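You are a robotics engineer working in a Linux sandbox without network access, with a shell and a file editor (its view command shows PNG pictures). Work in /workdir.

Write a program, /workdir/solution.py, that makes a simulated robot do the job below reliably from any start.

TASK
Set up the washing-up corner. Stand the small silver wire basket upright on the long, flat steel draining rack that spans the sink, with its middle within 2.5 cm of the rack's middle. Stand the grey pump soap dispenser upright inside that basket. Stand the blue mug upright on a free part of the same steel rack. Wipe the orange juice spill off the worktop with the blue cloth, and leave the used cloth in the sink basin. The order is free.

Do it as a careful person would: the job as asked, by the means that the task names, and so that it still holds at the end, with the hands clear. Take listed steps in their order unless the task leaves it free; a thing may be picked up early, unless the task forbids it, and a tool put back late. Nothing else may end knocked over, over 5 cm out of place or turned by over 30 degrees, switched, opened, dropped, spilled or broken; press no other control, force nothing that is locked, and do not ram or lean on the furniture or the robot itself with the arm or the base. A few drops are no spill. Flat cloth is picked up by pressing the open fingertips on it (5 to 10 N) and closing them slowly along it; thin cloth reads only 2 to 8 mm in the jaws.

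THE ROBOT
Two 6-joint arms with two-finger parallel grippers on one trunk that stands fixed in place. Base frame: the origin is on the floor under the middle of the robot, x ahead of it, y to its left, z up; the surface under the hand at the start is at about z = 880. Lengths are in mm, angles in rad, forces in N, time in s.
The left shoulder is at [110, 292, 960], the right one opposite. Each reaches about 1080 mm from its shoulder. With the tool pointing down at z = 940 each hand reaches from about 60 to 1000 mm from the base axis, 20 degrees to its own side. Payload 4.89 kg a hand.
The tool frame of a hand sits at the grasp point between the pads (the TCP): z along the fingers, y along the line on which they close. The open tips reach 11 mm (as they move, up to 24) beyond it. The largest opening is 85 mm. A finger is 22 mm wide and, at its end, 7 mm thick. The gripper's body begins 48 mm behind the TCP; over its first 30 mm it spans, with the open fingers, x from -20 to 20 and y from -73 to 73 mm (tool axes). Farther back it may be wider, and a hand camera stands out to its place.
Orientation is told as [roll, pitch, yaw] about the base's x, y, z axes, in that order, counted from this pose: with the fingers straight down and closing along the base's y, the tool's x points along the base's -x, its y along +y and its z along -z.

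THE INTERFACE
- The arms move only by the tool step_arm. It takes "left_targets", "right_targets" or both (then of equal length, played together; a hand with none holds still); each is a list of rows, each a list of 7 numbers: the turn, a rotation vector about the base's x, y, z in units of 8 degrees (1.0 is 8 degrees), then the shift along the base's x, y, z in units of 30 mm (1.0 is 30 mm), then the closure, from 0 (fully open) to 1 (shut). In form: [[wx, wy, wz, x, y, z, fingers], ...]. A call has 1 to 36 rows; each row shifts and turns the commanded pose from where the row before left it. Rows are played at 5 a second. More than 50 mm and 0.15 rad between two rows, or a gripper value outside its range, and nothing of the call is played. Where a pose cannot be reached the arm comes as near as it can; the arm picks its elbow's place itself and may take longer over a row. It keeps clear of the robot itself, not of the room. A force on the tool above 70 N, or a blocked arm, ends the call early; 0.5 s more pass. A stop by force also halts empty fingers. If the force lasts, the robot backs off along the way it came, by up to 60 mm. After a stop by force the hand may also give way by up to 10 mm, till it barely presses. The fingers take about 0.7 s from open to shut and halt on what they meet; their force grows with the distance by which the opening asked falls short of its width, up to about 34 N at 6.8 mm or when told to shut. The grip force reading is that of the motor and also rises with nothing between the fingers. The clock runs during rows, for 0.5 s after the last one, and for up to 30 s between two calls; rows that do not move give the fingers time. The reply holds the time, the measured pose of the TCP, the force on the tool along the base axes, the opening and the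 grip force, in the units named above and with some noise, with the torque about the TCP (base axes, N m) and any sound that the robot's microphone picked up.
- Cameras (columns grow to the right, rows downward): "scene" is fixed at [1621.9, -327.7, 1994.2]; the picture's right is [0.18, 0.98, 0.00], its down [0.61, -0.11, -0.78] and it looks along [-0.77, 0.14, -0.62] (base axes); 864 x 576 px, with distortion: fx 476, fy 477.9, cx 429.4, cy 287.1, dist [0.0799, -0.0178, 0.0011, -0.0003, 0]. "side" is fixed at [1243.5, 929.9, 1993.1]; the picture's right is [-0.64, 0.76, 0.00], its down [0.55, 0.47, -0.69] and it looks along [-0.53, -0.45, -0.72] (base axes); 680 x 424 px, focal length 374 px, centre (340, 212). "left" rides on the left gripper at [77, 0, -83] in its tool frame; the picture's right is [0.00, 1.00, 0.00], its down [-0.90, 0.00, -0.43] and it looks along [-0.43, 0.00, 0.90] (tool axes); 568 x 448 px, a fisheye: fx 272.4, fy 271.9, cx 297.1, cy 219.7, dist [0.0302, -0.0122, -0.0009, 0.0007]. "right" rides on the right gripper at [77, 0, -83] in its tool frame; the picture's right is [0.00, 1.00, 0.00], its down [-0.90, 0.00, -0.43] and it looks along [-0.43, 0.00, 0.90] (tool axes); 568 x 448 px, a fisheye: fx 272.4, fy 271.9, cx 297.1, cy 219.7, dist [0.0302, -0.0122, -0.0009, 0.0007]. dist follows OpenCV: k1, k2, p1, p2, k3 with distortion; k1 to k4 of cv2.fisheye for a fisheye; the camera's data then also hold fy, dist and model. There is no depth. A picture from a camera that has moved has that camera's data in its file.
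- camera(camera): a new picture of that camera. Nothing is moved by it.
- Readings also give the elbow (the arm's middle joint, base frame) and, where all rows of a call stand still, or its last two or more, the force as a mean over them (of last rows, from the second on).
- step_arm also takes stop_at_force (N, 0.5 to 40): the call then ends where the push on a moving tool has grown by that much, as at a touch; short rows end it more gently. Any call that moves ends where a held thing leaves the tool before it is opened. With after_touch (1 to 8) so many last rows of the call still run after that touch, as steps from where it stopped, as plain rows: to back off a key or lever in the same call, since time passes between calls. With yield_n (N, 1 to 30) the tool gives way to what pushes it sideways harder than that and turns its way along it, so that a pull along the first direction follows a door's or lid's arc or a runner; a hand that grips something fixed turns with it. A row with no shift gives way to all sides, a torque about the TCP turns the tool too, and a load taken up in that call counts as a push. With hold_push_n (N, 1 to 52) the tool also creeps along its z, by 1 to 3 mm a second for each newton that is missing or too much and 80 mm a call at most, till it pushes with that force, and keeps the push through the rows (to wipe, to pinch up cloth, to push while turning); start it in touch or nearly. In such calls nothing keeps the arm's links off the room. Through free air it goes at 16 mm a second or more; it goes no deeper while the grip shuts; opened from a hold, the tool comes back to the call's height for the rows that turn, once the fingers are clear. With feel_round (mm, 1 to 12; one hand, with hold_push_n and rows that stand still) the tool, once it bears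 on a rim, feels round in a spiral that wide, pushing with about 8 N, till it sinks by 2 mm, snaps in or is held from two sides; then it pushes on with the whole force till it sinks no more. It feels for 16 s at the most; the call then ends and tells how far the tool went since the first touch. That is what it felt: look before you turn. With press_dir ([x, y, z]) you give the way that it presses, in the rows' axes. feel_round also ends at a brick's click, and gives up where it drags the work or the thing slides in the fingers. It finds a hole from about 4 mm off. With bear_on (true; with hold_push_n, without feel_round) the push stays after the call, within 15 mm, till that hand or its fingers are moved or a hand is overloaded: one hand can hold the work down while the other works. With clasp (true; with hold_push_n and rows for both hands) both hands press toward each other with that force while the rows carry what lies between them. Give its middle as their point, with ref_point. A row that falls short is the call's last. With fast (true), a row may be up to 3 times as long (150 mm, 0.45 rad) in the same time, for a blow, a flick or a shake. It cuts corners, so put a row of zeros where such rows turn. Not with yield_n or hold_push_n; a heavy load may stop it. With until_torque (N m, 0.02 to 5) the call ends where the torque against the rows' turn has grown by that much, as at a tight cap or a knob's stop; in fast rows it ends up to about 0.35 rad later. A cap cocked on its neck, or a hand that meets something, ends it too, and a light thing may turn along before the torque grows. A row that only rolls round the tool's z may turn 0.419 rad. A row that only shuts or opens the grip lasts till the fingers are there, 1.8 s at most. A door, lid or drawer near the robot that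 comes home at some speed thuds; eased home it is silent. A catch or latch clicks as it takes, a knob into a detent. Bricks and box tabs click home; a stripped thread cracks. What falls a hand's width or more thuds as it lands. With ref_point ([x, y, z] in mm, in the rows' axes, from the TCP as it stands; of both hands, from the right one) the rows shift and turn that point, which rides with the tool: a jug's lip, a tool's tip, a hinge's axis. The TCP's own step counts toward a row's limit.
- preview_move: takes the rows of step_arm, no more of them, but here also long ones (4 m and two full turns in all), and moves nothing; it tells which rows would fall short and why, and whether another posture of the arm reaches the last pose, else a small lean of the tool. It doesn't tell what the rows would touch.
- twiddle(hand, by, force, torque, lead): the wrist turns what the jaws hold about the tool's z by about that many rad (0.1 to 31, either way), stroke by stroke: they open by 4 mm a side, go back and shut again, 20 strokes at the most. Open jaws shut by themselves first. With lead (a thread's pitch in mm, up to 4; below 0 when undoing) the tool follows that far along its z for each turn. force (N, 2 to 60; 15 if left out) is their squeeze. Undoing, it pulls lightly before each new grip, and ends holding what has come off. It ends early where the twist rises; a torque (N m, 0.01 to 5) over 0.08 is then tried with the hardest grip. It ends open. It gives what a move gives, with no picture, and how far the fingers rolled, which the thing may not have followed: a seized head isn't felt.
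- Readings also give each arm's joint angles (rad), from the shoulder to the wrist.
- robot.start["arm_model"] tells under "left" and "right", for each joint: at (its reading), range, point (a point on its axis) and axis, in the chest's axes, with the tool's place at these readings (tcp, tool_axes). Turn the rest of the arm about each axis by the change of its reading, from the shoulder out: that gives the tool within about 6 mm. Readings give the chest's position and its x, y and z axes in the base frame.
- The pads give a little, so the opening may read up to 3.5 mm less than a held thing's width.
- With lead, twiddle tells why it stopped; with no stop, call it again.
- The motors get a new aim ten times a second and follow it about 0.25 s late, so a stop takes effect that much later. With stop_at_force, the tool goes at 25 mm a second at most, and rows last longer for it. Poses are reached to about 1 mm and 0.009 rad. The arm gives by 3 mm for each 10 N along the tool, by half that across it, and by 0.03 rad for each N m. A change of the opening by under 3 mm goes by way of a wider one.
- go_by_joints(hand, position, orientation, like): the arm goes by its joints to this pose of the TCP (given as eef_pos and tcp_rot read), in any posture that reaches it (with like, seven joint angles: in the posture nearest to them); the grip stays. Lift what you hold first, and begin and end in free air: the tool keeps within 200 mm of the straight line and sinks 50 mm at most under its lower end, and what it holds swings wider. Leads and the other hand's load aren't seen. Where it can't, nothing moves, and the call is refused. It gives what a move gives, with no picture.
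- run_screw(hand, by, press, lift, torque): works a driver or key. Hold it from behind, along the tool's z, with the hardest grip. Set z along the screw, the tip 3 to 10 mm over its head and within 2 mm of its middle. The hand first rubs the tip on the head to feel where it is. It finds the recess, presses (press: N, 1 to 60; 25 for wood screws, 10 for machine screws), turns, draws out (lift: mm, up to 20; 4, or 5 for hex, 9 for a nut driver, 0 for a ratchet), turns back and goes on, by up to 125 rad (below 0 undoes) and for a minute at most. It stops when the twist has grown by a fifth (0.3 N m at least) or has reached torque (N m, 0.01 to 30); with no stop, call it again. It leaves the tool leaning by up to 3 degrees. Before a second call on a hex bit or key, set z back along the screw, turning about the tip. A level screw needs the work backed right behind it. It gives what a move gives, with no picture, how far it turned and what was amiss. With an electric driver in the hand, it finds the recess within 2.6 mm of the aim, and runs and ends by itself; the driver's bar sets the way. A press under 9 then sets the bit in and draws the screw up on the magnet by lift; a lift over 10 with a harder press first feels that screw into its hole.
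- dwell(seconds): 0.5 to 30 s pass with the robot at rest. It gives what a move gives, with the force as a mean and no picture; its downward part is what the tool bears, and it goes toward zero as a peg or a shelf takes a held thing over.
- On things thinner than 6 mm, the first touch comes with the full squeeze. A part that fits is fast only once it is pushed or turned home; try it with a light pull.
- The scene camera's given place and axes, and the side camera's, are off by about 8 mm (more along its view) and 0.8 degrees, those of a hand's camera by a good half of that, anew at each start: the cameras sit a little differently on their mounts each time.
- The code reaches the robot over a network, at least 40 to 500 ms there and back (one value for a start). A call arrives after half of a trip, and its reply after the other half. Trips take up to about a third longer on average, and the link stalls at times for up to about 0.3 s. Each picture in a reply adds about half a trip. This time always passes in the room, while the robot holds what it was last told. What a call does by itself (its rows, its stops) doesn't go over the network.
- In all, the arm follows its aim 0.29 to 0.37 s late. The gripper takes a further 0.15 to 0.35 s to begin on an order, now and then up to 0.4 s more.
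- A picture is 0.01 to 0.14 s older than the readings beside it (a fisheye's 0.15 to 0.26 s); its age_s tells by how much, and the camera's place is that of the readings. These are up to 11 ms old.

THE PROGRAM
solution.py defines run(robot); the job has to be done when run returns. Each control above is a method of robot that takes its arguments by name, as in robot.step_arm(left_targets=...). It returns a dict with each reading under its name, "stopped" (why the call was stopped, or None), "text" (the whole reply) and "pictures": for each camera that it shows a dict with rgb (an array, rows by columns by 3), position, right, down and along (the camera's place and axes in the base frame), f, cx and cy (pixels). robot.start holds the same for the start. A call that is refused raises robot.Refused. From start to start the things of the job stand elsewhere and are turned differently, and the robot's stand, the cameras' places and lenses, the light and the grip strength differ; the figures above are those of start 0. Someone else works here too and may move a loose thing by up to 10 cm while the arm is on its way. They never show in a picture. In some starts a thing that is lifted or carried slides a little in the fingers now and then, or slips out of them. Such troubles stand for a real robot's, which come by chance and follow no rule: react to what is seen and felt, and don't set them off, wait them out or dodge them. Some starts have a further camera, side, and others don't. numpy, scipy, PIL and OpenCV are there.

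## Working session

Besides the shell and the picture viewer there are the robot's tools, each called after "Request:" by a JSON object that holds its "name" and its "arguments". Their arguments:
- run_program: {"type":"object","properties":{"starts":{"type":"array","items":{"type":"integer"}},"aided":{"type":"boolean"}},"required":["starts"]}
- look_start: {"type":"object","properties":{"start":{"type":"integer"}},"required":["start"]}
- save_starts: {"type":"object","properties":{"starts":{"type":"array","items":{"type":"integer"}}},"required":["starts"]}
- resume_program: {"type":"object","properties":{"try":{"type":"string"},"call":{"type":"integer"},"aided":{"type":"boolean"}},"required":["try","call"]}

Start 0 reads:
time: 0.0
left_eef_pos: [445.8, 427.1, 1139.8]
left_tcp_rot: [0.0, 0.0, 0.0]
left_contact_force: [-0.5, -0.4, 0.9]
left_ft_torque: [0.0, 0.01, 0.02]
left_grip_width: 85.3
left_grasp_force: 0.1
left_joint angles: [-0.374, -0.311, 0.0, 1.838, 1.527, 1.571, -0.374]
left_elbow: [-59.4, 366.6, 1363.9]
right_eef_pos: [472.1, -45.5, 1155.3]
right_tcp_rot: [0.0, 0.0, 0.0]
right_contact_force: [-0.5, 0.4, 0.2]
right_ft_torque: [-0.01, -0.03, -0.01]
right_grip_width: 85.2
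right_grasp_force: 0.0
right_joint angles: [0.496, 0.115, 0.0, 1.417, 1.532, 1.571, 0.496]
right_elbow: [100.8, -391.6, 1383.0]
chest position: [0.0, -0.2, 960.0]
chest axes: [[1.0, -0.0002, 0.0], [0.0002, 1.0, 0.0], [0.0, 0.0, 1.0]]
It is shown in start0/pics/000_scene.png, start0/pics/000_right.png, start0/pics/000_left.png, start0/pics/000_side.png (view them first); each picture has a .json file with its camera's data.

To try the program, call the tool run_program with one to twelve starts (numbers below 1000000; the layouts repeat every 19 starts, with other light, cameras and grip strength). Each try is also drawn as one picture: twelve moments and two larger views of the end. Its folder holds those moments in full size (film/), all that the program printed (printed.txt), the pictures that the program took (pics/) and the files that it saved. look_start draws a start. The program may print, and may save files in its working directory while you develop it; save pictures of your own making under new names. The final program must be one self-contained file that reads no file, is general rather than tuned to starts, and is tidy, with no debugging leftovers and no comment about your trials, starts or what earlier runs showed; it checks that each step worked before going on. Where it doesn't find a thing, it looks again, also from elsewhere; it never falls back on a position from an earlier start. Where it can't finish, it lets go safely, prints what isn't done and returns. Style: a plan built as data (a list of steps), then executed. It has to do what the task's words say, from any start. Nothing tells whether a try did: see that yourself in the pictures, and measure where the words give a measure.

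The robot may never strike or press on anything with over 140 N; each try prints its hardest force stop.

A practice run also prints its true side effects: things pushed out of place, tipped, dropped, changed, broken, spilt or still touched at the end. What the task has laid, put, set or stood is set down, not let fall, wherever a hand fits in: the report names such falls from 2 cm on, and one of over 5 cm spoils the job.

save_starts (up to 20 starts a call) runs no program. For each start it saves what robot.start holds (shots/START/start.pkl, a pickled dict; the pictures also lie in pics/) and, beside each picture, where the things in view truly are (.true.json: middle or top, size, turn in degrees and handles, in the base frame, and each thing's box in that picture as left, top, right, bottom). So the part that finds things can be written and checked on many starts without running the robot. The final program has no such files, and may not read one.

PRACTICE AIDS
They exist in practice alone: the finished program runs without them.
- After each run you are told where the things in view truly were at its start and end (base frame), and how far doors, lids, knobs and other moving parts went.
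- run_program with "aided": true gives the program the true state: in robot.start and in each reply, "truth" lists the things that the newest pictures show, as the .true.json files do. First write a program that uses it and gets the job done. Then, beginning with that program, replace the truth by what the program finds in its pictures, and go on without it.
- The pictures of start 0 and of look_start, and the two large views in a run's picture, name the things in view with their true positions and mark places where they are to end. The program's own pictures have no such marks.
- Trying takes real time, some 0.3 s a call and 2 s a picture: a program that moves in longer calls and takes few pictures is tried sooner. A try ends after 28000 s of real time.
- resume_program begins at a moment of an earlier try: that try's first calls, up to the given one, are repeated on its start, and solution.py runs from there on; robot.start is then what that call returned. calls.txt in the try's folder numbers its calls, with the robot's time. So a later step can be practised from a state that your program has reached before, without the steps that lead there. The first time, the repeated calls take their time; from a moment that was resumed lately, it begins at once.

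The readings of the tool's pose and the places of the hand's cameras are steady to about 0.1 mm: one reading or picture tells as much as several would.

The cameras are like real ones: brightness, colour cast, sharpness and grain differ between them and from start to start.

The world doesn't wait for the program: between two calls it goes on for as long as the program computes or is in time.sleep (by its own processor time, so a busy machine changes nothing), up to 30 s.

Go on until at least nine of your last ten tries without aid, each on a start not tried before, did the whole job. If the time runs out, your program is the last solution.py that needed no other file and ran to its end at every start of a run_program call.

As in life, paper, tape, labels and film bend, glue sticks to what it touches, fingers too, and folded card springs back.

```bash
cd /workdir; ls -laR . | head -50; cat start0/pics/*.json; nproc; free -g; python3 -V; pip list 2>/dev/null
```

```text
.:
total 16
drwxr-xr-x  4 agent agent 4096 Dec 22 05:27 .
drwxr-xr-x 22 root  root  4096 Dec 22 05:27 ..
drwxr-xr-x  2 agent agent 4096 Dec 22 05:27 pics
drwxr-xr-x  3 agent agent 4096 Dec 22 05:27 start0

./pics:
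total 8
drwxr-xr-x 2 agent agent 4096 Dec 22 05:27 .
drwxr-xr-x 4 agent agent 4096 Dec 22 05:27 ..

./start0:
total 12
drwxr-xr-x 3 agent agent 4096 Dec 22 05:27 .
drwxr-xr-x 4 agent agent 4096 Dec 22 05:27 ..
drwxr-xr-x 2 agent agent 4096 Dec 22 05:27 pics

./start0/pics:
total 1808
drwxr-xr-x 2 agent agent   4096 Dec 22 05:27 .
drwxr-xr-x 3 agent agent   4096 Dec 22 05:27 ..
-rw-r--r-- 1 agent agent    271 Jan  1  1970 000_left.json
-rw-r--r-- 1 agent agent 353445 Jan  1  1970 000_left.png
-rw-r--r-- 1 agent agent    272 Jan  1  1970 000_right.json
-rw-r--r-- 1 agent agent 370942 Jan  1  1970 000_right.png
-rw-r--r-- 1 agent agent    271 Jan  1  1970 000_scene.json
-rw-r--r-- 1 agent agent 642029 Jan  1  1970 000_scene.png
-rw-r--r-- 1 agent agent    196 Jan  1  1970 000_side.json
-rw-r--r-- 1 agent agent 452566 Jan  1  1970 000_side.png
{"position": [369.9, 426.6, 1224.0], "right": [0.0014, 1.0, -0.0017], "down": [0.9028, -0.0005, 0.4302], "along": [0.4302, -0.0022, -0.9028], "f": 272.4, "cx": 297.1, "cy": 219.7, "fy": 271.9, "dist": [0.0302, -0.0122, -0.0009, 0.0007], "model": "fisheye", "age_s": 0.21}{"position": [395.2, -46.2, 1238.5], "right": [0.0014, 1.0, -0.0019], "down": [0.9029, -0.0005, 0.4299], "along": [0.4299, -0.0022, -0.9029], "f": 272.4, "cx": 297.1, "cy": 219.7, "fy": 271.9, "dist": [0.0302, -0.0122, -0.0009, 0.0007], "model": "fisheye", "age_s": 0.216}{"position": [1621.9, -327.7, 1994.2], "right": [0.179, 0.9838, 0.0], "down": [0.613, -0.1116, -0.7822], "along": [-0.7696, 0.14, -0.623], "f": 476.0, "cx": 429.4, "cy": 287.1, "fy": 477.9, "dist": [0.0799, -0.0178, 0.0011, -0.0003, 0], "model": "radial", "age_s": 0.065}{"position": [1243.5, 929.9, 1993.1], "right": [-0.6447, 0.7645, 0.0], "down": [0.553, 0.4663, -0.6905], "along": [-0.5279, -0.4451, -0.7233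], "f": 373.9, "cx": 340.0, "cy": 212.0, "age_s": 0.117}2
               total        used        free      shared  buff/cache   available
Mem:               3           0           3           0           0           3
Swap:              0           0           0
Python 3.13.15
```

View /workdir/start0/pics/000_scene.png

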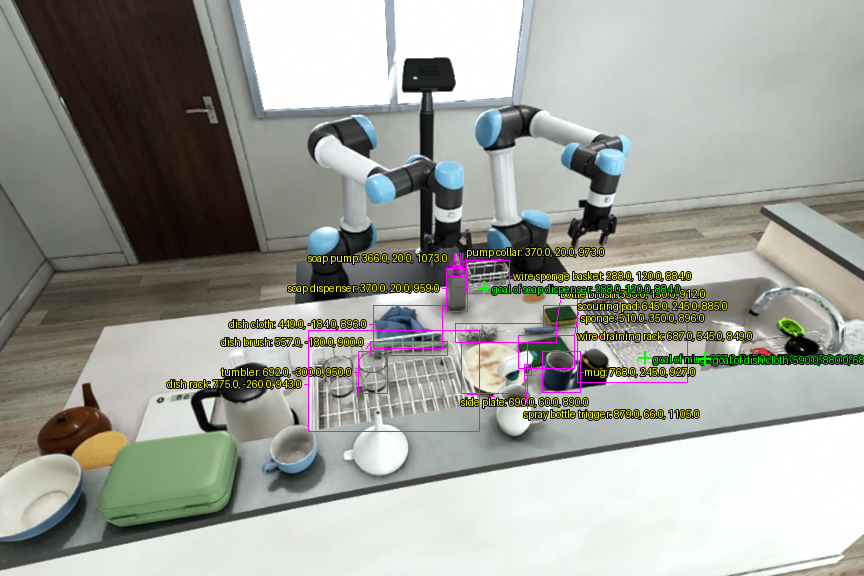

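View /workdir/start0/pics/000_right.png

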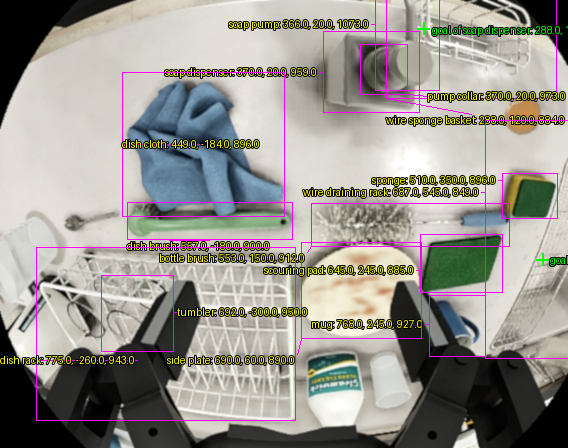

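View /workdir/start0/pics/000_left.png

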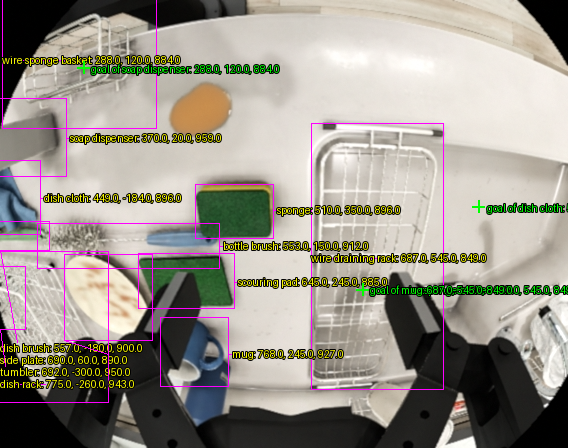

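View /workdir/start0/pics/000_side.png

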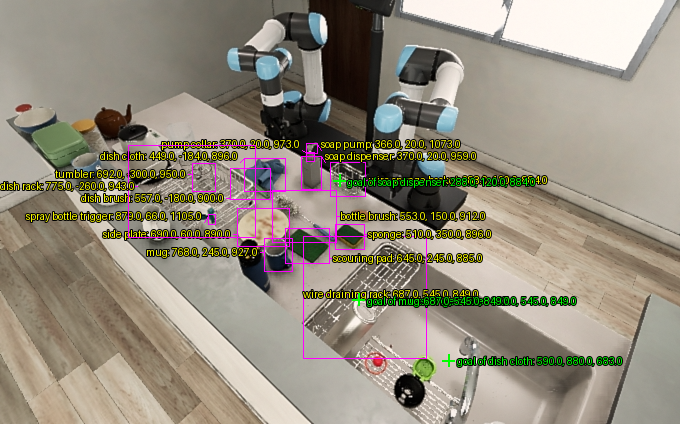

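Request:
{"name": "save_starts", "arguments": {"starts": [0,1,2,3,4,5,6,7,8,9,10,11,12,13,14,15,16,17,18]}}

```text
shots/0: start.pkl, pics/000_scene.true.json, pics/000_right.true.json, pics/000_left.true.json, pics/000_side.true.json
shots/1: start.pkl, pics/000_scene.true.json, pics/000_right.true.json, pics/000_left.true.json, pics/000_side.true.json
shots/2: start.pkl, pics/000_scene.true.json, pics/000_right.true.json, pics/000_left.true.json, pics/000_side.true.json
shots/3: start.pkl, pics/000_scene.true.json, pics/000_right.true.json, pics/000_left.true.json, pics/000_side.true.json
shots/4: start.pkl, pics/000_scene.true.json, pics/000_right.true.json, pics/000_left.true.json, pics/000_side.true.json
shots/5: start.pkl, pics/000_scene.true.json, pics/000_right.true.json, pics/000_left.true.json, pics/000_side.true.json
shots/6: start.pkl, pics/000_scene.true.json, pics/000_right.true.json, pics/000_left.true.json, pics/000_side.true.json
shots/7: start.pkl, pics/000_scene.true.json, pics/000_right.true.json, pics/000_left.true.json, pics/000_side.true.json
shots/8: start.pkl, pics/000_scene.true.json, pics/000_right.true.json, pics/000_left.true.json, pics/000_side.true.json
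shots/9: start.pkl, pics/000_scene.true.json, pics/000_right.true.json, pics/000_left.true.json, pics/000_side.true.json
shots/10: start.pkl, pics/000_scene.true.json, pics/000_right.true.json, pics/000_left.true.json, pics/000_side.true.json
shots/11: start.pkl, pics/000_scene.true.json, pics/000_right.true.json, pics/000_left.true.json, pics/000_side.true.json
shots/12: start.pkl, pics/000_scene.true.json, pics/000_right.true.json, pics/000_left.true.json, pics/000_side.true.json
shots/13: start.pkl, pics/000_scene.true.json, pics/000_right.true.json, pics/000_left.true.json, pics/000_side.true.json
shots/14: start.pkl, pics/000_scene.true.json, pics/000_right.true.json, pics/000_left.true.json, pics/000_side.true.json
shots/15: start.pkl, pics/000_scene.true.json, pics/000_right.true.json, pics/000_left.true.json, pics/000_side.true.json
shots/16: start.pkl, pics/000_scene.true.json, pics/000_right.true.json, pics/000_left.true.json, pics/000_side.true.json
shots/17: start.pkl, pics/000_scene.true.json, pics/000_right.true.json, pics/000_left.true.json, pics/000_side.true.json
shots/18: start.pkl, pics/000_scene.true.json, pics/000_right.true.json, pics/000_left.true.json, pics/000_side.true.json
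```

```bash
cd /workdir; ls shots/0 shots/0/pics; cat shots/0/pics/000_scene.true.json; echo; python3 -c "
import pickle
s=pickle.load(open('shots/0/start.pkl','rb'))
for k,v in s.items():
    if k=='pictures':
        for c,p in v.items(): print(c,{a:(b.shape if hasattr(b,'shape') else b) for a,b in p.items()})
    else: print(k,':',v)
"; python3 -c "import cv2,scipy,numpy,PIL;print(cv2.__version__,scipy.__version__,numpy.__version__,PIL.__version__)"; python3 -c "import matplotlib" ; python3 -c "import sklearn"; python3 -c "import torch"; which gcc
```

```text
shots/0:
pics
start.pkl

shots/0/pics:
000_left.json
000_left.png
000_left.true.json
000_right.json
000_right.png
000_right.true.json
000_scene.json
000_scene.png
000_scene.true.json
000_side.json
000_side.png
000_side.true.json
{"time_s": 0.0, "things": [{"name": "wire sponge basket", "top": [288.0, 120.0, 884.0], "size": [60.0, 66.0], "yaw": -90.0, "box": [466, 260, 509, 293]}, {"name": "wire draining rack", "top": [687.0, 545.0, 849.0], "size": [140.0, 480.0], "yaw": -90.0, "box": [577, 289, 687, 382]}, {"name": "soap dispenser", "centre": [370.0, 20.0, 959.0], "size": [58.0, 58.0, 158.0], "yaw": -90.0, "tilt": 0, "foot_top_z": [880.0, 1038.0], "box": [446, 268, 467, 311]}, {"name": "mug", "centre": [768.0, 245.0, 927.0], "size": [116.0, 78.0, 95.0], "yaw": 88.0, "tilt": 0, "foot_top_z": [880.0, 975.0], "handles": [[770.0, 298.0, 935.0]], "box": [542, 351, 580, 392]}, {"name": "dish cloth", "centre": [449.0, -184.0, 896.0], "corners": [[541.0, -248.0, 888.0], [525.0, -63.0, 892.0], [370.0, -155.0, 881.0], [415.0, -276.0, 887.0]], "top_z": 929.0, "own_corners": [[412.0, -139.0, 881.0], [379.0, -215.0, 881.0], [521.0, -233.0, 881.0], [525.0, -63.0, 892.0]], "lies_open": 0.29, "box": [373, 305, 442, 348]}, {"name":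 "sink", "top": [590.0, 880.0, 683.0], "size": [440.0, 250.0], "yaw": -90.0}, {"name": "soap pump", "centre": [366.0, 20.0, 1073.0], "handles": [[370.0, 20.0, 1081.0]], "moves": "slides", "axis": [0.0, 0.0, -1.0], "now": -0.0, "shut_open": [0.0, 12.0], "box": [454, 253, 460, 266]}, {"name": "pump collar", "centre": [370.0, 20.0, 973.0], "size": [33.0, 31.0, 159.0], "yaw": -90.0, "tilt": 0, "foot_top_z": [894.0, 1053.0], "box": [452, 265, 462, 276]}, {"name": "sponge", "centre": [510.0, 350.0, 896.0], "corners": [[540.0, 305.0, 883.0], [540.0, 395.0, 883.0], [480.0, 395.0, 883.0], [480.0, 305.0, 909.0]], "top_z": 912.0, "box": [543, 305, 577, 327]}, {"name": "dish brush", "centre": [557.0, -180.0, 900.0], "size": [250.0, 50.0, 39.0], "yaw": -91.0, "tilt": 0, "foot_top_z": [880.0, 919.0], "handles": [[557.0, -115.0, 893.0]], "box": [370, 341, 447, 355]}, {"name": "bottle brush", "centre": [553.0, 150.0, 912.0], "size": [328.0, 58.0, 65.0], "yaw": -90.0, "tilt": 0, "foot_top_z": [880.0, 945.0], "handles": [[556.0, 262.0, 893.0]], "box": [455, 323, 556, 342]}, {"name": "side plate", "centre": [690.0, 60.0, 890.0], "size": [200.0, 197.0, 20.0], "yaw": -90.0, "tilt": 0, "foot_top_z": [880.0, 900.0], "box": [461, 342, 527, 393]}, {"name": "scouring pad", "centre": [645.0, 245.0, 885.0], "size": [150.0, 100.0, 9.0], "yaw": -86.0, "tilt": 0, "foot_top_z": [880.0, 889.0], "box": [518, 335, 574, 368]}, {"name": "tumbler", "centre": [692.0, -300.0, 950.0], "size": [80.0, 78.0, 92.0], "yaw": -90.0, "tilt": 0, "foot_top_z": [904.0, 996.0], "box": [358, 351, 387, 393]}, {"name": "spray bottle trigger", "centre": [879.0, 66.0, 1105.0], "handles": [[877.0, 73.0, 1100.0]], "moves": "turns", "axis": [-0.98, -0.17, 0.0], "pivot": [879.0, 62.0, 1128.0], "now": -0.0, "shut_open": [0.0, 20.0],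 "box": [524, 364, 531, 375]}, {"name": "dish rack", "centre": [775.0, -260.0, 943.0], "size": [420.0, 320.0, 125.0], "yaw": -90.0, "tilt": 0, "foot_top_z": [880.0, 1005.0], "box": [308, 330, 479, 431]}]}
stopped : None
text : time: 0.0
left_eef_pos: [445.8, 427.1, 1139.8]
left_tcp_rot: [0.0, 0.0, 0.0]
left_contact_force: [-0.5, -0.4, 0.9]
left_ft_torque: [0.0, 0.01, 0.02]
left_grip_width: 85.3
left_grasp_force: 0.1
left_joint angles: [-0.374, -0.311, 0.0, 1.838, 1.527, 1.571, -0.374]
left_elbow: [-59.4, 366.6, 1363.9]
right_eef_pos: [472.1, -45.5, 1155.3]
right_tcp_rot: [0.0, 0.0, 0.0]
right_contact_force: [-0.5, 0.4, 0.2]
right_ft_torque: [-0.01, -0.03, -0.01]
right_grip_width: 85.2
right_grasp_force: 0.0
right_joint angles: [0.496, 0.115, 0.0, 1.417, 1.532, 1.571, 0.496]
right_elbow: [100.8, -391.6, 1383.0]
chest position: [0.0, -0.2, 960.0]
chest axes: [[1.0, -0.0002, 0.0], [0.0002, 1.0, 0.0], [0.0, 0.0, 1.0]]
time : 0.0
left_eef_pos : [445.8, 427.1, 1139.8]
left_tcp_rot : [0.0, 0.0, 0.0]
left_contact_force : [-0.5, -0.4, 0.9]
left_ft_torque : [0.0, 0.01, 0.02]
left_grip_width : 85.3
left_grasp_force : 0.1
left_joint angles : [-0.374, -0.311, 0.0, 1.838, 1.527, 1.571, -0.374]
left_elbow : [-59.4, 366.6, 1363.9]
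right_eef_pos : [472.1, -45.5, 1155.3]
right_tcp_rot : [0.0, 0.0, 0.0]
right_contact_force : [-0.5, 0.4, 0.2]
right_ft_torque : [-0.01, -0.03, -0.01]
right_grip_width : 85.2
right_grasp_force : 0.0
right_joint angles : [0.496, 0.115, 0.0, 1.417, 1.532, 1.571, 0.496]
right_elbow : [100.8, -391.6, 1383.0]
chest position : [0.0, -0.2, 960.0]
chest axes : [[1.0, -0.0002, 0.0], [0.0002, 1.0, 0.0], [0.0, 0.0, 1.0]]
scene {'position': (3,), 'right': (3,), 'down': (3,), 'along': (3,), 'f': 476.0, 'cx': 429.4, 'cy': 287.1, 'fy': 477.9, 'dist': (5,), 'model': 'radial', 'age_s': 0.065, 'rgb': (576, 864, 3)}
right {'position': (3,), 'right': (3,), 'down': (3,), 'along': (3,), 'f': 272.4, 'cx': 297.1, 'cy': 219.7, 'fy': 271.9, 'dist': (4,), 'model': 'fisheye', 'age_s': 0.216, 'rgb': (448, 568, 3)}
left {'position': (3,), 'right': (3,), 'down': (3,), 'along': (3,), 'f': 272.4, 'cx': 297.1, 'cy': 219.7, 'fy': 271.9, 'dist': (4,), 'model': 'fisheye', 'age_s': 0.21, 'rgb': (448, 568, 3)}
side {'position': (3,), 'right': (3,), 'down': (3,), 'along': (3,), 'f': 373.9, 'cx': 340.0, 'cy': 212.0, 'age_s': 0.117, 'rgb': (424, 680, 3)}
arm_model : {'left': {'at': [-0.37385, -0.31084, 0.0, 1.83748, 1.52664, 1.5708, -0.37402], 'range': [[-2.96706, 2.96706], [-1.65806, 1.95477], [0.0, 0.0], [0.03491, 2.86234], [-1.15192, 4.76475], [-2.96706, 2.96706], [-3.05433, 3.05433]], 'point': [[60.0, 420.0, 0.0], [110.4, 291.5, 0.0], [110.4, 291.5, 0.0], [-58.5, 366.0, 404.6], [306.1, 509.0, 421.9], [352.5, 390.8, 421.9], [445.6, 427.3, 321.9]], 'axis': [[0.0, 0.0, -1.0], [-0.3652, 0.9309, 0.0], [0.0, 0.0, 0.0], [-0.3652, 0.9309, 0.0], [0.3652, -0.9309, 0.0], [0.9309, 0.3652, 0.0], [0.0, 0.0, 1.0]], 'slides': [False, False, False, False, False, False, False], 'tcp': [445.6, 427.3, 179.9], 'tool_axes': [[-1.0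, 0.0002, 0.0], [0.0002, 1.0, 0.0], [0.0, 0.0, -1.0]]}, 'right': {'at': [0.49498, 0.11537, 0.0, 1.41668, 1.53222, 1.5708, 0.49515], 'range': [[-2.96706, 2.96706], [-1.65806, 1.95477], [0.0, 0.0], [0.03491, 2.86234], [-1.15192, 4.76475], [-2.96706, 2.96706], [-3.05433, 3.05433]], 'point': [[60.0, -420.0, 0.0], [-5.5, -298.6, 0.0], [-5.5, -298.6, 0.0], [99.7, -390.6, 422.2], [444.4, -204.5, 437.3], [384.1, -92.8, 437.3], [472.1, -45.3, 337.3]], 'axis': [[0.0, 0.0, 1.0], [-0.475, 0.88, 0.0], [0.0, 0.0, 0.0], [-0.475, 0.88, 0.0], [0.475, -0.88, 0.0], [-0.88, -0.475, -0.0001], [0.0, 0.0, -1.0]], 'slides': [False, False, False, False, False, False, False], 'tcp': [472.1, -45.3, 195.3], 'tool_axes': [[-1.0, 0.0002, 0.0], [0.0002, 1.0, 0.0], [0.0, 0.0, -1.0]]}}
4.12.0 1.16.1 2.3.5 12.3.0Traceback (most recent call last):
  File "<string>", line 1, in <module>
    import matplotlib
ModuleNotFoundError: No module named 'matplotlib'
Traceback (most recent call last):
  File "<string>", line 1, in <module>
    import sklearn
ModuleNotFoundError: No module named 'sklearn'
Traceback (most recent call last):
  File "<string>", line 1, in <module>
    import torch
ModuleNotFoundError: No module named 'torch'
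which: no gcc in (/usr/local/sbin:/usr/local/bin:/usr/sbin:/usr/bin:/sbin:/bin)
```

```bash
cd /workdir; mkdir -p dev v; cat > dev/tab.py <<'E'
import pickle,json,sys,glob
for s in map(int,sys.argv[1:]):
    st=pickle.load(open(f'shots/{s}/start.pkl','rb'))
    T={}
    for f in glob.glob(f'shots/{s}/pics/*.true.json'):
        for t in json.load(open(f))['things']: T[t['name']]=t
    print('==',s,list(st['pictures']),st['left_eef_pos'],st['right_eef_pos'],st['chest position'],st['left_tcp_rot'],st['pictures']['scene']['position'],st['pictures']['scene']['rgb'].shape, st['pictures']['left']['rgb'].shape,st['pictures']['left']['f'])
    for n in ['wire sponge basket','wire draining rack','sink','soap dispenser','soap pump','mug','dish cloth']:
        t=T.get(n)
        if t: print('  ',n,{k:v for k,v in t.items() if k in('top','centre','size','yaw','handles','top_z','foot_top_z')})
    print('   others',[n for n in T if n not in ['wire sponge basket','wire draining rack','sink','soap dispenser','soap pump','mug','dish cloth']])
E
python3 dev/tab.py $(seq 0 18) | sed 's/\.0\b//g'
```

```text
== 0 ['scene', 'right', 'left', 'side'] [445.8, 427.1, 1139.8] [472.1, -45.5, 1155.3] [0, -0.2, 960] [0, 0, 0] [1621.9 -327.7 1994.2] (576, 864, 3) (448, 568, 3) 272.4
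   wire sponge basket {'top': [288, 120, 884], 'size': [60, 66], 'yaw': -90}
   wire draining rack {'top': [687, 545, 849], 'size': [140, 480], 'yaw': -90}
   sink {'top': [590, 880, 683], 'size': [440, 250], 'yaw': -90}
   soap dispenser {'centre': [370, 20, 959], 'size': [58, 58, 158], 'yaw': -90, 'foot_top_z': [880, 1038]}
   soap pump {'centre': [366, 20, 1073], 'handles': [[370, 20, 1081]]}
   mug {'centre': [768, 245, 927], 'size': [116, 78, 95], 'yaw': 88, 'foot_top_z': [880, 975], 'handles': [[770, 298, 935]]}
   dish cloth {'centre': [449, -184, 896], 'top_z': 929}
   others ['pump collar', 'sponge', 'dish brush', 'bottle brush', 'side plate', 'scouring pad', 'tumbler', 'spray bottle trigger', 'dish rack']
== 1 ['scene', 'right', 'left', 'side'] [554.3, 529.7, 1172.6] [387.8, -7.4, 1194.3] [0, -0.1, 959.9] [0, 0, 0] [1416.4  642.7 2080.6] (576, 864, 3) (448, 568, 3) 272.4
   wire sponge basket {'top': [325, 111, 884], 'size': [60, 66], 'yaw': -90}
   wire draining rack {'top': [687, 545, 849], 'size': [140, 480], 'yaw': -90}
   sink {'top': [590, 880, 683], 'size': [440, 250], 'yaw': -90}
   soap dispenser {'centre': [370, 20, 959], 'size': [58, 58, 158], 'yaw': -90, 'foot_top_z': [880, 1038]}
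   soap pump {'centre': [366, 20, 1073], 'handles': [[370, 20, 1081]]}
   mug {'centre': [770, 302, 927], 'size': [116, 78, 95], 'yaw': -90, 'foot_top_z': [880, 975], 'handles': [[770, 248, 935]]}
   dish cloth {'centre': [449, -184, 896], 'top_z': 929}
   others ['pump collar', 'sponge', 'steel flask', 'outer shelf hook', 'inner shelf hook', 'bottle brush', 'dish brush', 'spout seal', 'scouring pad']
== 2 ['scene', 'right', 'left', 'side'] [538.1, 530.6, 1202.4] [387.7, -11.5, 1211] [-0.1, 0.1, 960] [-0.002, 0, 0] [1632.8  361.3 2034. ] (576, 864, 3) (448, 568, 3) 272.4
   wire sponge basket {'top': [355, 125, 884], 'size': [60, 66], 'yaw': -90}
   wire draining rack {'top': [687, 545, 849], 'size': [140, 480], 'yaw': -90}
   sink {'top': [590, 880, 683], 'size': [440, 250], 'yaw': -90}
   soap dispenser {'centre': [370, 20, 959], 'size': [58, 58, 158], 'yaw': -90, 'foot_top_z': [880, 1038]}
   soap pump {'centre': [366, 20, 1073], 'handles': [[370, 20, 1081]]}
   mug {'centre': [774, 389, 927], 'size': [116, 78, 95], 'yaw': -167, 'foot_top_z': [880, 975], 'handles': [[721, 377, 935]]}
   dish cloth {'centre': [449, -184, 896], 'top_z': 929}
   others ['pump collar', 'sponge', 'steel flask', 'outer shelf hook', 'bottle brush', 'inner shelf hook', 'dish brush', 'spout seal', 'scouring pad']
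== 3 ['scene', 'right', 'left', 'side'] [416, 375.7, 1192.6] [473.7, -17.6, 1150.4] [-0, -0.1, 959.9] [0, 0, 0] [1163.9  761.6 2235.4] (576, 864, 3) (448, 568, 3) 272.4
   wire sponge basket {'top': [448, 140, 884], 'size': [60, 66], 'yaw': -90}
   wire draining rack {'top': [786, 545, 849], 'size': [140, 480], 'yaw': -90}
   sink {'top': [690, 880, 683], 'size': [440, 250], 'yaw': -90}
   soap dispenser {'centre': [470, 20, 959], 'size': [58, 58, 158], 'yaw': -90, 'foot_top_z': [880, 1038]}
   soap pump {'centre': [466, 20, 1073], 'handles': [[470, 20, 1081]]}
   mug {'centre': [933, 376, 927], 'size': [116, 78, 95], 'yaw': 180, 'foot_top_z': [880, 975], 'handles': [[879, 376, 935]]}
   dish cloth {'centre': [549, -184, 896], 'top_z': 929}
   others ['pump collar', 'sponge', 'bottle brush', 'dish brush', 'side plate']
== 4 ['scene', 'right', 'left', 'side'] [416.2, 375.3, 1207.3] [553.4, -88.6, 1105.9] [0.1, 0.1, 960.1] [0, 0, 0] [ 831.9  896.9 2196. ] (576, 864, 3) (448, 568, 3) 272.4
   wire sponge basket {'top': [435, 83, 884], 'size': [60, 66], 'yaw': -90}
   wire draining rack {'top': [686, 495, 849], 'size': [140, 480], 'yaw': -90}
   sink {'top': [590, 830, 683], 'size': [440, 250], 'yaw': -90}
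   soap dispenser {'centre': [370, -30, 959], 'size': [58, 58, 158], 'yaw': -90, 'foot_top_z': [880, 1038]}
   soap pump {'centre': [366, -30, 1073], 'handles': [[370, -30, 1081]]}
   mug {'centre': [770, 252, 927], 'size': [116, 78, 95], 'yaw': -90, 'foot_top_z': [880, 975], 'handles': [[770, 198, 935]]}
   dish cloth {'centre': [449, -234, 896], 'top_z': 929}
   others ['pump collar', 'dish brush', 'side plate', 'bottle brush', 'sponge', 'tumbler', 'spray bottle trigger', 'dish rack', 'spray bottle']
== 5 ['scene', 'right', 'left', 'side'] [579.4, 514.9, 1146.2] [468.6, -74.1, 1178.6] [-0, -0.1, 960] [0, 0, 0] [2054.1  458.4 2024. ] (576, 864, 3) (448, 568, 3) 272.4
   wire sponge basket {'top': [359, 76, 884], 'size': [60, 66], 'yaw': -90}
   wire draining rack {'top': [687, 495, 849], 'size': [140, 480], 'yaw': -90}
   sink {'top': [590, 830, 683], 'size': [440, 250], 'yaw': -90}
   soap dispenser {'centre': [370, -30, 959], 'size': [58, 58, 158], 'yaw': -90, 'foot_top_z': [880, 1038]}
   soap pump {'centre': [366, -30, 1073], 'handles': [[370, -30, 1081]]}
   mug {'centre': [720, 326, 927], 'size': [116, 78, 95], 'yaw': -2, 'foot_top_z': [880, 975], 'handles': [[774, 325, 935]]}
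   dish cloth {'centre': [449, -234, 896], 'top_z': 929}
   others ['pump collar', 'steel flask', 'outer shelf hook', 'inner shelf hook', 'sponge', 'dish brush', 'bottle brush', 'spout seal', 'sealing ring']
== 6 ['scene', 'right', 'left', 'side'] [541.7, 552.9, 1167.8] [386.8, 29.5, 1202.7] [0.1, -0.1, 959.8] [0, 0, 0] [1589.6  513.6 1995.3] (576, 864, 3) (448, 568, 3) 272.4
   wire sponge basket {'top': [325, 126, 884], 'size': [60, 66], 'yaw': -90}
   wire draining rack {'top': [687, 545, 849], 'size': [140, 480], 'yaw': -90}
   sink {'top': [590, 880, 683], 'size': [440, 250], 'yaw': -90}
   soap dispenser {'centre': [370, 20, 959], 'size': [58, 58, 158], 'yaw': -90, 'foot_top_z': [880, 1038]}
   soap pump {'centre': [366, 20, 1073], 'handles': [[370, 20, 1081]]}
   mug {'centre': [770, 302, 927], 'size': [116, 78, 95], 'yaw': -90, 'foot_top_z': [880, 975], 'handles': [[770, 248, 935]]}
   dish cloth {'centre': [449, -184, 896], 'top_z': 929}
   others ['pump collar', 'sponge', 'steel flask', 'outer shelf hook', 'bottle brush', 'inner shelf hook', 'spout seal', 'sealing ring', 'dish brush']
== 7 ['scene', 'right', 'left', 'side'] [507.2, 461.9, 1162.5] [387.5, 10.4, 1195.2] [-0.1, 0.1, 960.1] [0, 0, 0] [  645.1 -1312.9  1802.1] (576, 864, 3) (448, 568, 3) 272.4
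   wire sponge basket {'top': [458, 125, 884], 'size': [60, 66], 'yaw': -90}
   wire draining rack {'top': [687, 545, 849], 'size': [140, 480], 'yaw': -90}
   sink {'top': [590, 880, 683], 'size': [440, 250], 'yaw': -90}
   soap dispenser {'centre': [370, 20, 959], 'size': [58, 58, 158], 'yaw': -90, 'foot_top_z': [880, 1038]}
   soap pump {'centre': [366, 20, 1073], 'handles': [[370, 20, 1081]]}
   mug {'centre': [770, 302, 927], 'size': [116, 78, 95], 'yaw': -90, 'foot_top_z': [880, 975], 'handles': [[770, 248, 935]]}
   dish cloth {'centre': [449, -184, 896], 'top_z': 929}
   others ['pump collar', 'sponge', 'bottle brush', 'scouring pad', 'dish brush', 'steel flask', 'yellow cover release button', 'outer shelf hook', 'yellow spout cover']
== 8 ['scene', 'right', 'left', 'side'] [430.1, 359.4, 1190.8] [472.6, 38.8, 1115] [0, -0.2, 959.9] [0, 0, 0] [1347.4  432.7 2236. ] (576, 864, 3) (448, 568, 3) 272.4
   wire sponge basket {'top': [345, 121, 884], 'size': [60, 66], 'yaw': -90}
   wire draining rack {'top': [687, 545, 849], 'size': [140, 480], 'yaw': -90}
   sink {'top': [590, 880, 683], 'size': [440, 250], 'yaw': -90}
   soap dispenser {'centre': [370, 20, 959], 'size': [58, 58, 158], 'yaw': -90, 'foot_top_z': [880, 1038]}
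   soap pump {'centre': [366, 20, 1073], 'handles': [[370, 20, 1081]]}
   mug {'centre': [841, 364, 927], 'size': [116, 78, 95], 'yaw': -171, 'foot_top_z': [880, 975], 'handles': [[788, 355, 935]]}
   dish cloth {'centre': [449, -184, 896], 'top_z': 929}
   others ['pump collar', 'bottle brush', 'sponge', 'side plate', 'dish brush', 'scouring pad', 'spray bottle trigger', 'yellow cover release button', 'spray bottle']
== 9 ['scene', 'right', 'left', 'side'] [452.8, 412.3, 1140] [472.6, -38.1, 1161.3] [-0.1, -0.2, 960] [0, 0, 0] [1743.2  445.3 1839.5] (576, 864, 3) (448, 568, 3) 272.4
   wire sponge basket {'top': [320, 108, 884], 'size': [60, 66], 'yaw': -90}
   wire draining rack {'top': [687, 545, 849], 'size': [140, 480], 'yaw': -90}
   sink {'top': [590, 880, 683], 'size': [440, 250], 'yaw': -90}
   soap dispenser {'centre': [370, 20, 959], 'size': [58, 58, 158], 'yaw': -90, 'foot_top_z': [880, 1038]}
   soap pump {'centre': [366, 20, 1073], 'handles': [[370, 20, 1081]]}
   mug {'centre': [770, 302, 927], 'size': [116, 78, 95], 'yaw': -90, 'foot_top_z': [880, 975], 'handles': [[770, 248, 935]]}
   dish cloth {'centre': [449, -184, 896], 'top_z': 929}
   others ['pump collar', 'sponge', 'dish brush', 'bottle brush', 'scouring pad', 'side plate', 'tumbler', 'spray bottle trigger', 'dish rack']
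== 10 ['scene', 'right', 'left', 'side'] [416.6, 375.1, 1206.5] [388.1, -1.6, 1180.4] [-0, 0, 960.1] [0, 0, 0] [1461.5  355.8 2187.4] (576, 864, 3) (448, 568, 3) 272.4
   wire sponge basket {'top': [460, 93, 884], 'size': [60, 66], 'yaw': -90}
   wire draining rack {'top': [687, 545, 849], 'size': [140, 480], 'yaw': -90}
   sink {'top': [590, 880, 683], 'size': [440, 250], 'yaw': -90}
   soap dispenser {'centre': [370, 20, 959], 'size': [58, 58, 158], 'yaw': -90, 'foot_top_z': [880, 1038]}
   soap pump {'centre': [366, 20, 1073], 'handles': [[370, 20, 1081]]}
   mug {'centre': [762, 267, 927], 'size': [116, 78, 95], 'yaw': 100, 'foot_top_z': [880, 975], 'handles': [[753, 320, 935]]}
   dish cloth {'centre': [449, -184, 896], 'top_z': 929}
   others ['pump collar', 'sponge', 'bottle brush', 'dish brush', 'scouring pad', 'side plate']
== 11 ['scene', 'right', 'left', 'side'] [421.5, 470.3, 1152.1] [472.8, -37.6, 1119.6] [0, 0.1, 960] [0, 0, 0] [1528.   886.3 1829.2] (576, 864, 3) (448, 568, 3) 272.4
   wire sponge basket {'top': [403, 133, 884], 'size': [60, 66], 'yaw': -90}
   wire draining rack {'top': [687, 545, 849], 'size': [140, 480], 'yaw': -90}
   sink {'top': [590, 880, 683], 'size': [440, 250], 'yaw': -90}
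   soap dispenser {'centre': [370, 20, 959], 'size': [58, 58, 158], 'yaw': -90, 'foot_top_z': [880, 1038]}
   soap pump {'centre': [366, 20, 1073], 'handles': [[370, 20, 1081]]}
   mug {'centre': [826, 383, 927], 'size': [116, 78, 95], 'yaw': 4, 'foot_top_z': [880, 975], 'handles': [[879, 386, 935]]}
   dish cloth {'centre': [449, -184, 896], 'top_z': 929}
   others ['pump collar', 'dish brush', 'sponge', 'bottle brush', 'side plate', 'tumbler', 'scouring pad', 'spray bottle trigger', 'dish rack']
== 12 ['scene', 'right', 'left', 'side'] [599, 499.7, 1105.5] [473.5, 30.4, 1175.2] [-0, 0.1, 959.8] [0, 0, 0] [1555.   -51.  2154.7] (576, 864, 3) (448, 568, 3) 272.4
   wire sponge basket {'top': [354, 123, 884], 'size': [60, 66], 'yaw': -90}
   wire draining rack {'top': [687, 545, 849], 'size': [140, 480], 'yaw': -90}
   sink {'top': [590, 880, 683], 'size': [440, 250], 'yaw': -90}
   soap dispenser {'centre': [370, 20, 959], 'size': [58, 58, 158], 'yaw': -90, 'foot_top_z': [880, 1038]}
   soap pump {'centre': [366, 20, 1073], 'handles': [[370, 20, 1081]]}
   mug {'centre': [836, 379, 927], 'size': [116, 78, 95], 'yaw': -138, 'foot_top_z': [880, 975], 'handles': [[796, 343, 935]]}
   dish cloth {'centre': [449, -184, 896], 'top_z': 929}
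   others ['pump collar', 'sponge', 'steel flask', 'bottle brush', 'outer shelf hook', 'scouring pad', 'inner shelf hook', 'side plate', 'bottle holder']
== 13 ['scene', 'right', 'left', 'side'] [505.2, 444.7, 1150] [474, -16.3, 1146] [-0.1, -0.1, 960.1] [0, 0, 0] [  979.5 -1054.8  2020.8] (576, 864, 3) (448, 568, 3) 272.4
   wire sponge basket {'top': [459, 8, 884], 'size': [60, 66], 'yaw': -90}
   wire draining rack {'top': [687, 545, 849], 'size': [140, 480], 'yaw': -90}
   sink {'top': [590, 880, 683], 'size': [440, 250], 'yaw': -90}
   soap dispenser {'centre': [370, 20, 959], 'size': [58, 58, 158], 'yaw': -90, 'foot_top_z': [880, 1038]}
   soap pump {'centre': [366, 20, 1073], 'handles': [[370, 20, 1081]]}
   mug {'centre': [768, 369, 927], 'size': [116, 78, 95], 'yaw': 84, 'foot_top_z': [880, 975], 'handles': [[774, 422, 935]]}
   dish cloth {'centre': [449, -184, 896], 'top_z': 929}
   others ['pump collar', 'sponge', 'bottle brush', 'dish brush', 'side plate', 'scouring pad', 'yellow cover release button', 'steel flask', 'spray bottle trigger']
== 14 ['scene', 'right', 'left', 'side'] [464.5, 383.1, 1199] [474.2, -5.4, 1143.8] [-0, 0.1, 960.1] [0, 0, 0] [1048.4  779.2 2207.1] (576, 864, 3) (448, 568, 3) 272.4
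   wire sponge basket {'top': [410, 76, 884], 'size': [60, 66], 'yaw': -90}
   wire draining rack {'top': [687, 495, 849], 'size': [140, 480], 'yaw': -90}
   sink {'top': [590, 830, 683], 'size': [440, 250], 'yaw': -90}
   soap dispenser {'centre': [370, -30, 959], 'size': [58, 58, 158], 'yaw': -90, 'foot_top_z': [880, 1038]}
   soap pump {'centre': [366, -30, 1073], 'handles': [[370, -30, 1081]]}
   mug {'centre': [809, 341, 927], 'size': [116, 78, 95], 'yaw': -8, 'foot_top_z': [880, 975], 'handles': [[862, 334, 935]]}
   dish cloth {'centre': [449, -234, 896], 'top_z': 929}
   others ['pump collar', 'bottle brush', 'sponge', 'side plate', 'dish brush', 'scouring pad', 'spray bottle trigger', 'yellow cover release button', 'spray bottle']
== 15 ['scene', 'right', 'left', 'side'] [456, 403.8, 1206.1] [474, 8.4, 1119.3] [-0, 0.2, 960.1] [0, 0, 0] [1562.9  842.2 1797.4] (576, 864, 3) (448, 568, 3) 272.4
   wire sponge basket {'top': [334, 107, 884], 'size': [60, 66], 'yaw': -90}
   wire draining rack {'top': [687, 545, 849], 'size': [140, 480], 'yaw': -90}
   sink {'top': [590, 880, 683], 'size': [440, 250], 'yaw': -90}
   soap dispenser {'centre': [370, 20, 959], 'size': [58, 58, 158], 'yaw': -90, 'foot_top_z': [880, 1038]}
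   soap pump {'centre': [366, 20, 1073], 'handles': [[370, 20, 1081]]}
   mug {'centre': [770, 302, 927], 'size': [116, 78, 95], 'yaw': -90, 'foot_top_z': [880, 975], 'handles': [[770, 248, 935]]}
   dish cloth {'centre': [449, -184, 896], 'top_z': 929}
   others ['pump collar', 'bottle brush', 'sponge', 'dish brush', 'side plate', 'scouring pad', 'spray bottle trigger', 'tumbler', 'yellow cover release button']
== 16 ['scene', 'right', 'left', 'side'] [457.6, 427, 1122.8] [387.6, -17.7, 1214] [0.1, 0, 959.9] [0, 0, 0] [1176.2  879.3 2113.9] (576, 864, 3) (448, 568, 3) 272.4
   wire sponge basket {'top': [457, 43, 884], 'size': [60, 66], 'yaw': -90}
   wire draining rack {'top': [687, 545, 849], 'size': [140, 480], 'yaw': -90}
   sink {'top': [590, 880, 683], 'size': [440, 250], 'yaw': -90}
   soap dispenser {'centre': [370, 20, 959], 'size': [58, 58, 158], 'yaw': -90, 'foot_top_z': [880, 1038]}
   soap pump {'centre': [366, 20, 1073], 'handles': [[370, 20, 1081]]}
   mug {'centre': [883, 384, 927], 'size': [116, 78, 95], 'yaw': -88, 'foot_top_z': [880, 975], 'handles': [[885, 330, 935]]}
   dish cloth {'centre': [449, -184, 896], 'top_z': 929}
   others ['pump collar', 'sponge', 'bottle brush', 'scouring pad', 'dish brush']
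== 17 ['scene', 'right', 'left', 'side'] [503.3, 516.3, 1178.7] [387.9, 10.1, 1211.7] [0.1, -0, 959.9] [0, 0, 0] [  428.2 -1370.4  1705.7] (576, 864, 3) (448, 568, 3) 272.4
   wire sponge basket {'top': [288, 124, 884], 'size': [60, 66], 'yaw': -90}
   wire draining rack {'top': [687, 545, 849], 'size': [140, 480], 'yaw': -90}
   sink {'top': [590, 880, 683], 'size': [440, 250], 'yaw': -90}
   soap dispenser {'centre': [370, 20, 959], 'size': [58, 58, 158], 'yaw': -90, 'foot_top_z': [880, 1038]}
   soap pump {'centre': [366, 20, 1073], 'handles': [[370, 20, 1081]]}
   mug {'centre': [772, 391, 927], 'size': [116, 78, 95], 'yaw': -9, 'foot_top_z': [880, 975], 'handles': [[825, 383, 935]]}
   dish cloth {'centre': [449, -184, 896], 'top_z': 929}
   others ['pump collar', 'sponge', 'bottle brush', 'steel flask', 'outer shelf hook', 'dish brush', 'scouring pad', 'inner shelf hook', 'side plate']
== 18 ['scene', 'right', 'left', 'side'] [504.9, 377.1, 1109.8] [473.6, -28.5, 1141.2] [0, 0, 960] [0, 0, 0] [ 1272.6 -1080.4  1863.5] (576, 864, 3) (448, 568, 3) 272.4
   wire sponge basket {'top': [440, 133, 884], 'size': [60, 66], 'yaw': -90}
   wire draining rack {'top': [787, 545, 849], 'size': [140, 480], 'yaw': -90}
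   sink {'top': [690, 880, 683], 'size': [440, 250], 'yaw': -90}
   soap dispenser {'centre': [470, 20, 959], 'size': [58, 58, 158], 'yaw': -90, 'foot_top_z': [880, 1038]}
   soap pump {'centre': [466, 20, 1073], 'handles': [[470, 20, 1081]]}
   mug {'centre': [868, 266, 927], 'size': [116, 78, 95], 'yaw': -84, 'foot_top_z': [880, 975], 'handles': [[873, 213, 935]]}
   dish cloth {'centre': [549, -184, 896], 'top_z': 929}
   others ['pump collar', 'sponge', 'bottle brush', 'dish brush', 'scouring pad', 'side plate']
```

```bash
cd /workdir; python3 -c "
import cv2
im=cv2.imread('shots/0/pics/000_scene.png')
c=im[220:450,280:864]
cv2.imwrite('v/a.png',cv2.resize(c,None,fx=2.6,fy=2.6,interpolation=cv2.INTER_CUBIC))
import numpy as np
l=cv2.imread('shots/0/pics/000_left.png');r=cv2.imread('shots/0/pics/000_right.png')
cv2.imwrite('v/b.png',cv2.resize(np.hstack([r,l]),None,fx=1.6,fy=1.6,interpolation=cv2.INTER_CUBIC))
"
```

```text
(no output)
```

View /workdir/v/a.png

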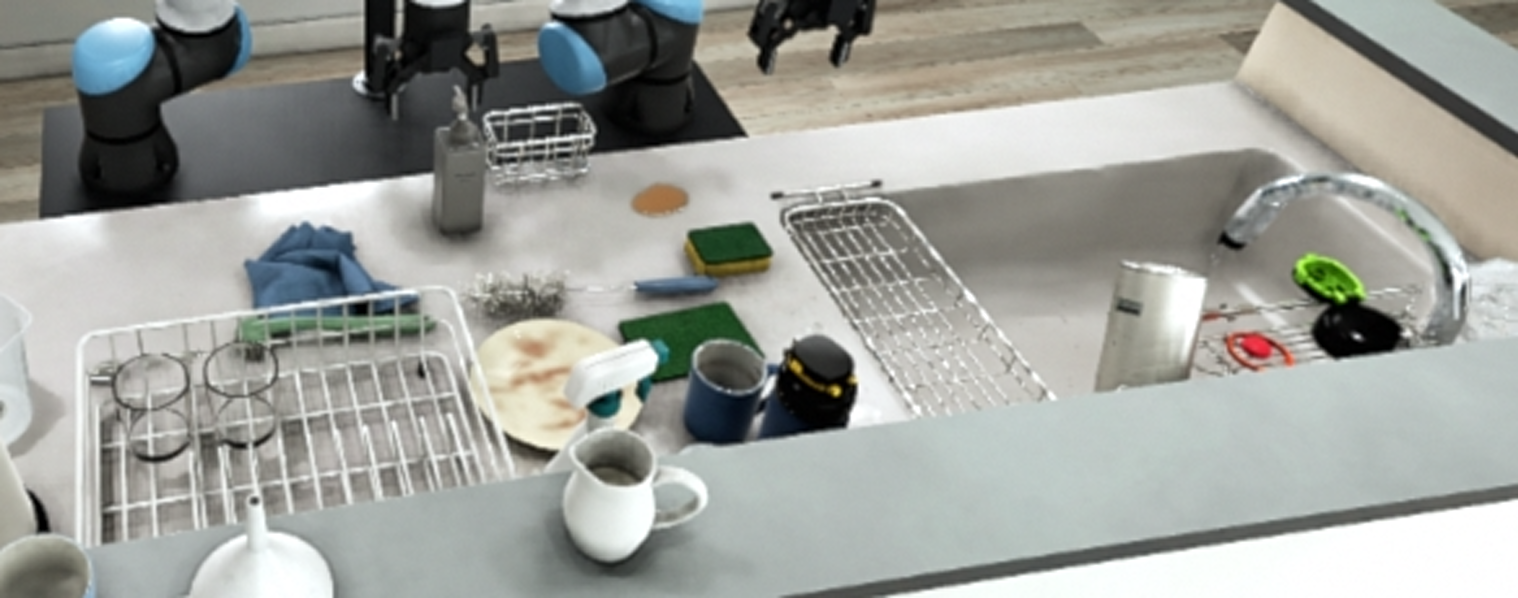

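View /workdir/v/b.png

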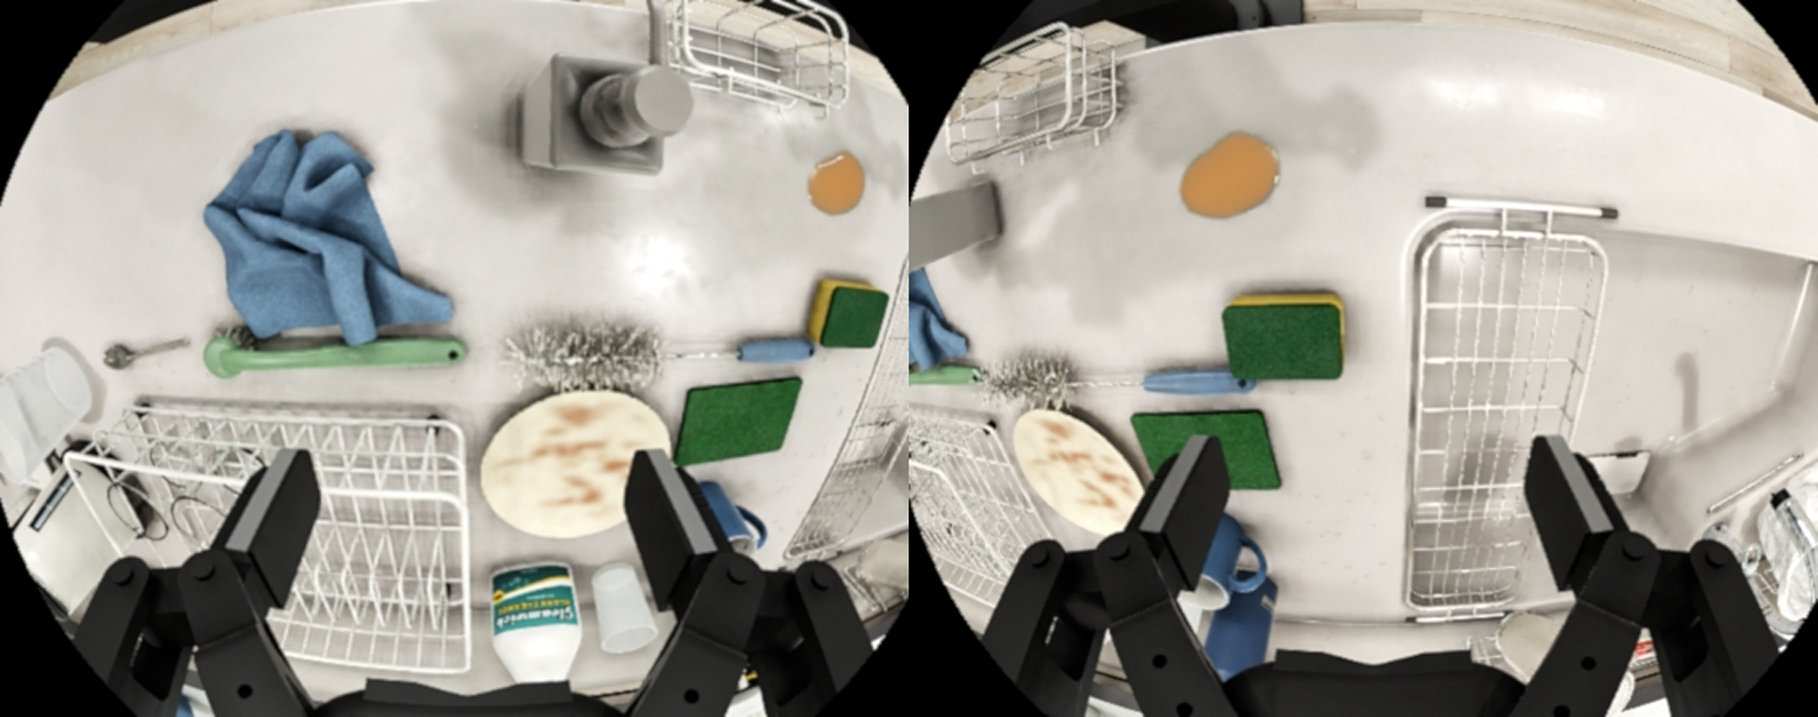

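```bash
cd /workdir; cat > dev/mont.py <<'E'
import cv2,numpy as np,sys
def mont(ims,cols):
    h=max(i.shape[0] for i in ims);w=max(i.shape[1] for i in ims)
    rows=(len(ims)+cols-1)//cols
    M=np.zeros((rows*h,cols*w,3),np.uint8)
    for k,i in enumerate(ims): M[k//cols*h:k//cols*h+i.shape[0],k%cols*w:k%cols*w+i.shape[1]]=i
    return M
def lab(im,t):
    im=im.copy();cv2.putText(im,str(t),(5,22),0,0.7,(0,0,255),2);return im
E
python3 -c "
import sys;sys.path.insert(0,'dev')
from mont import *
cv2.imwrite('v/a.png',mont([lab(cv2.imread(f'shots/{s}/pics/000_left.png'),s) for s in range(1,10)],3))
cv2.imwrite('v/b.png',mont([lab(cv2.imread(f'shots/{s}/pics/000_left.png'),s) for s in range(10,19)],3))
"
```

```text
(no output)
```

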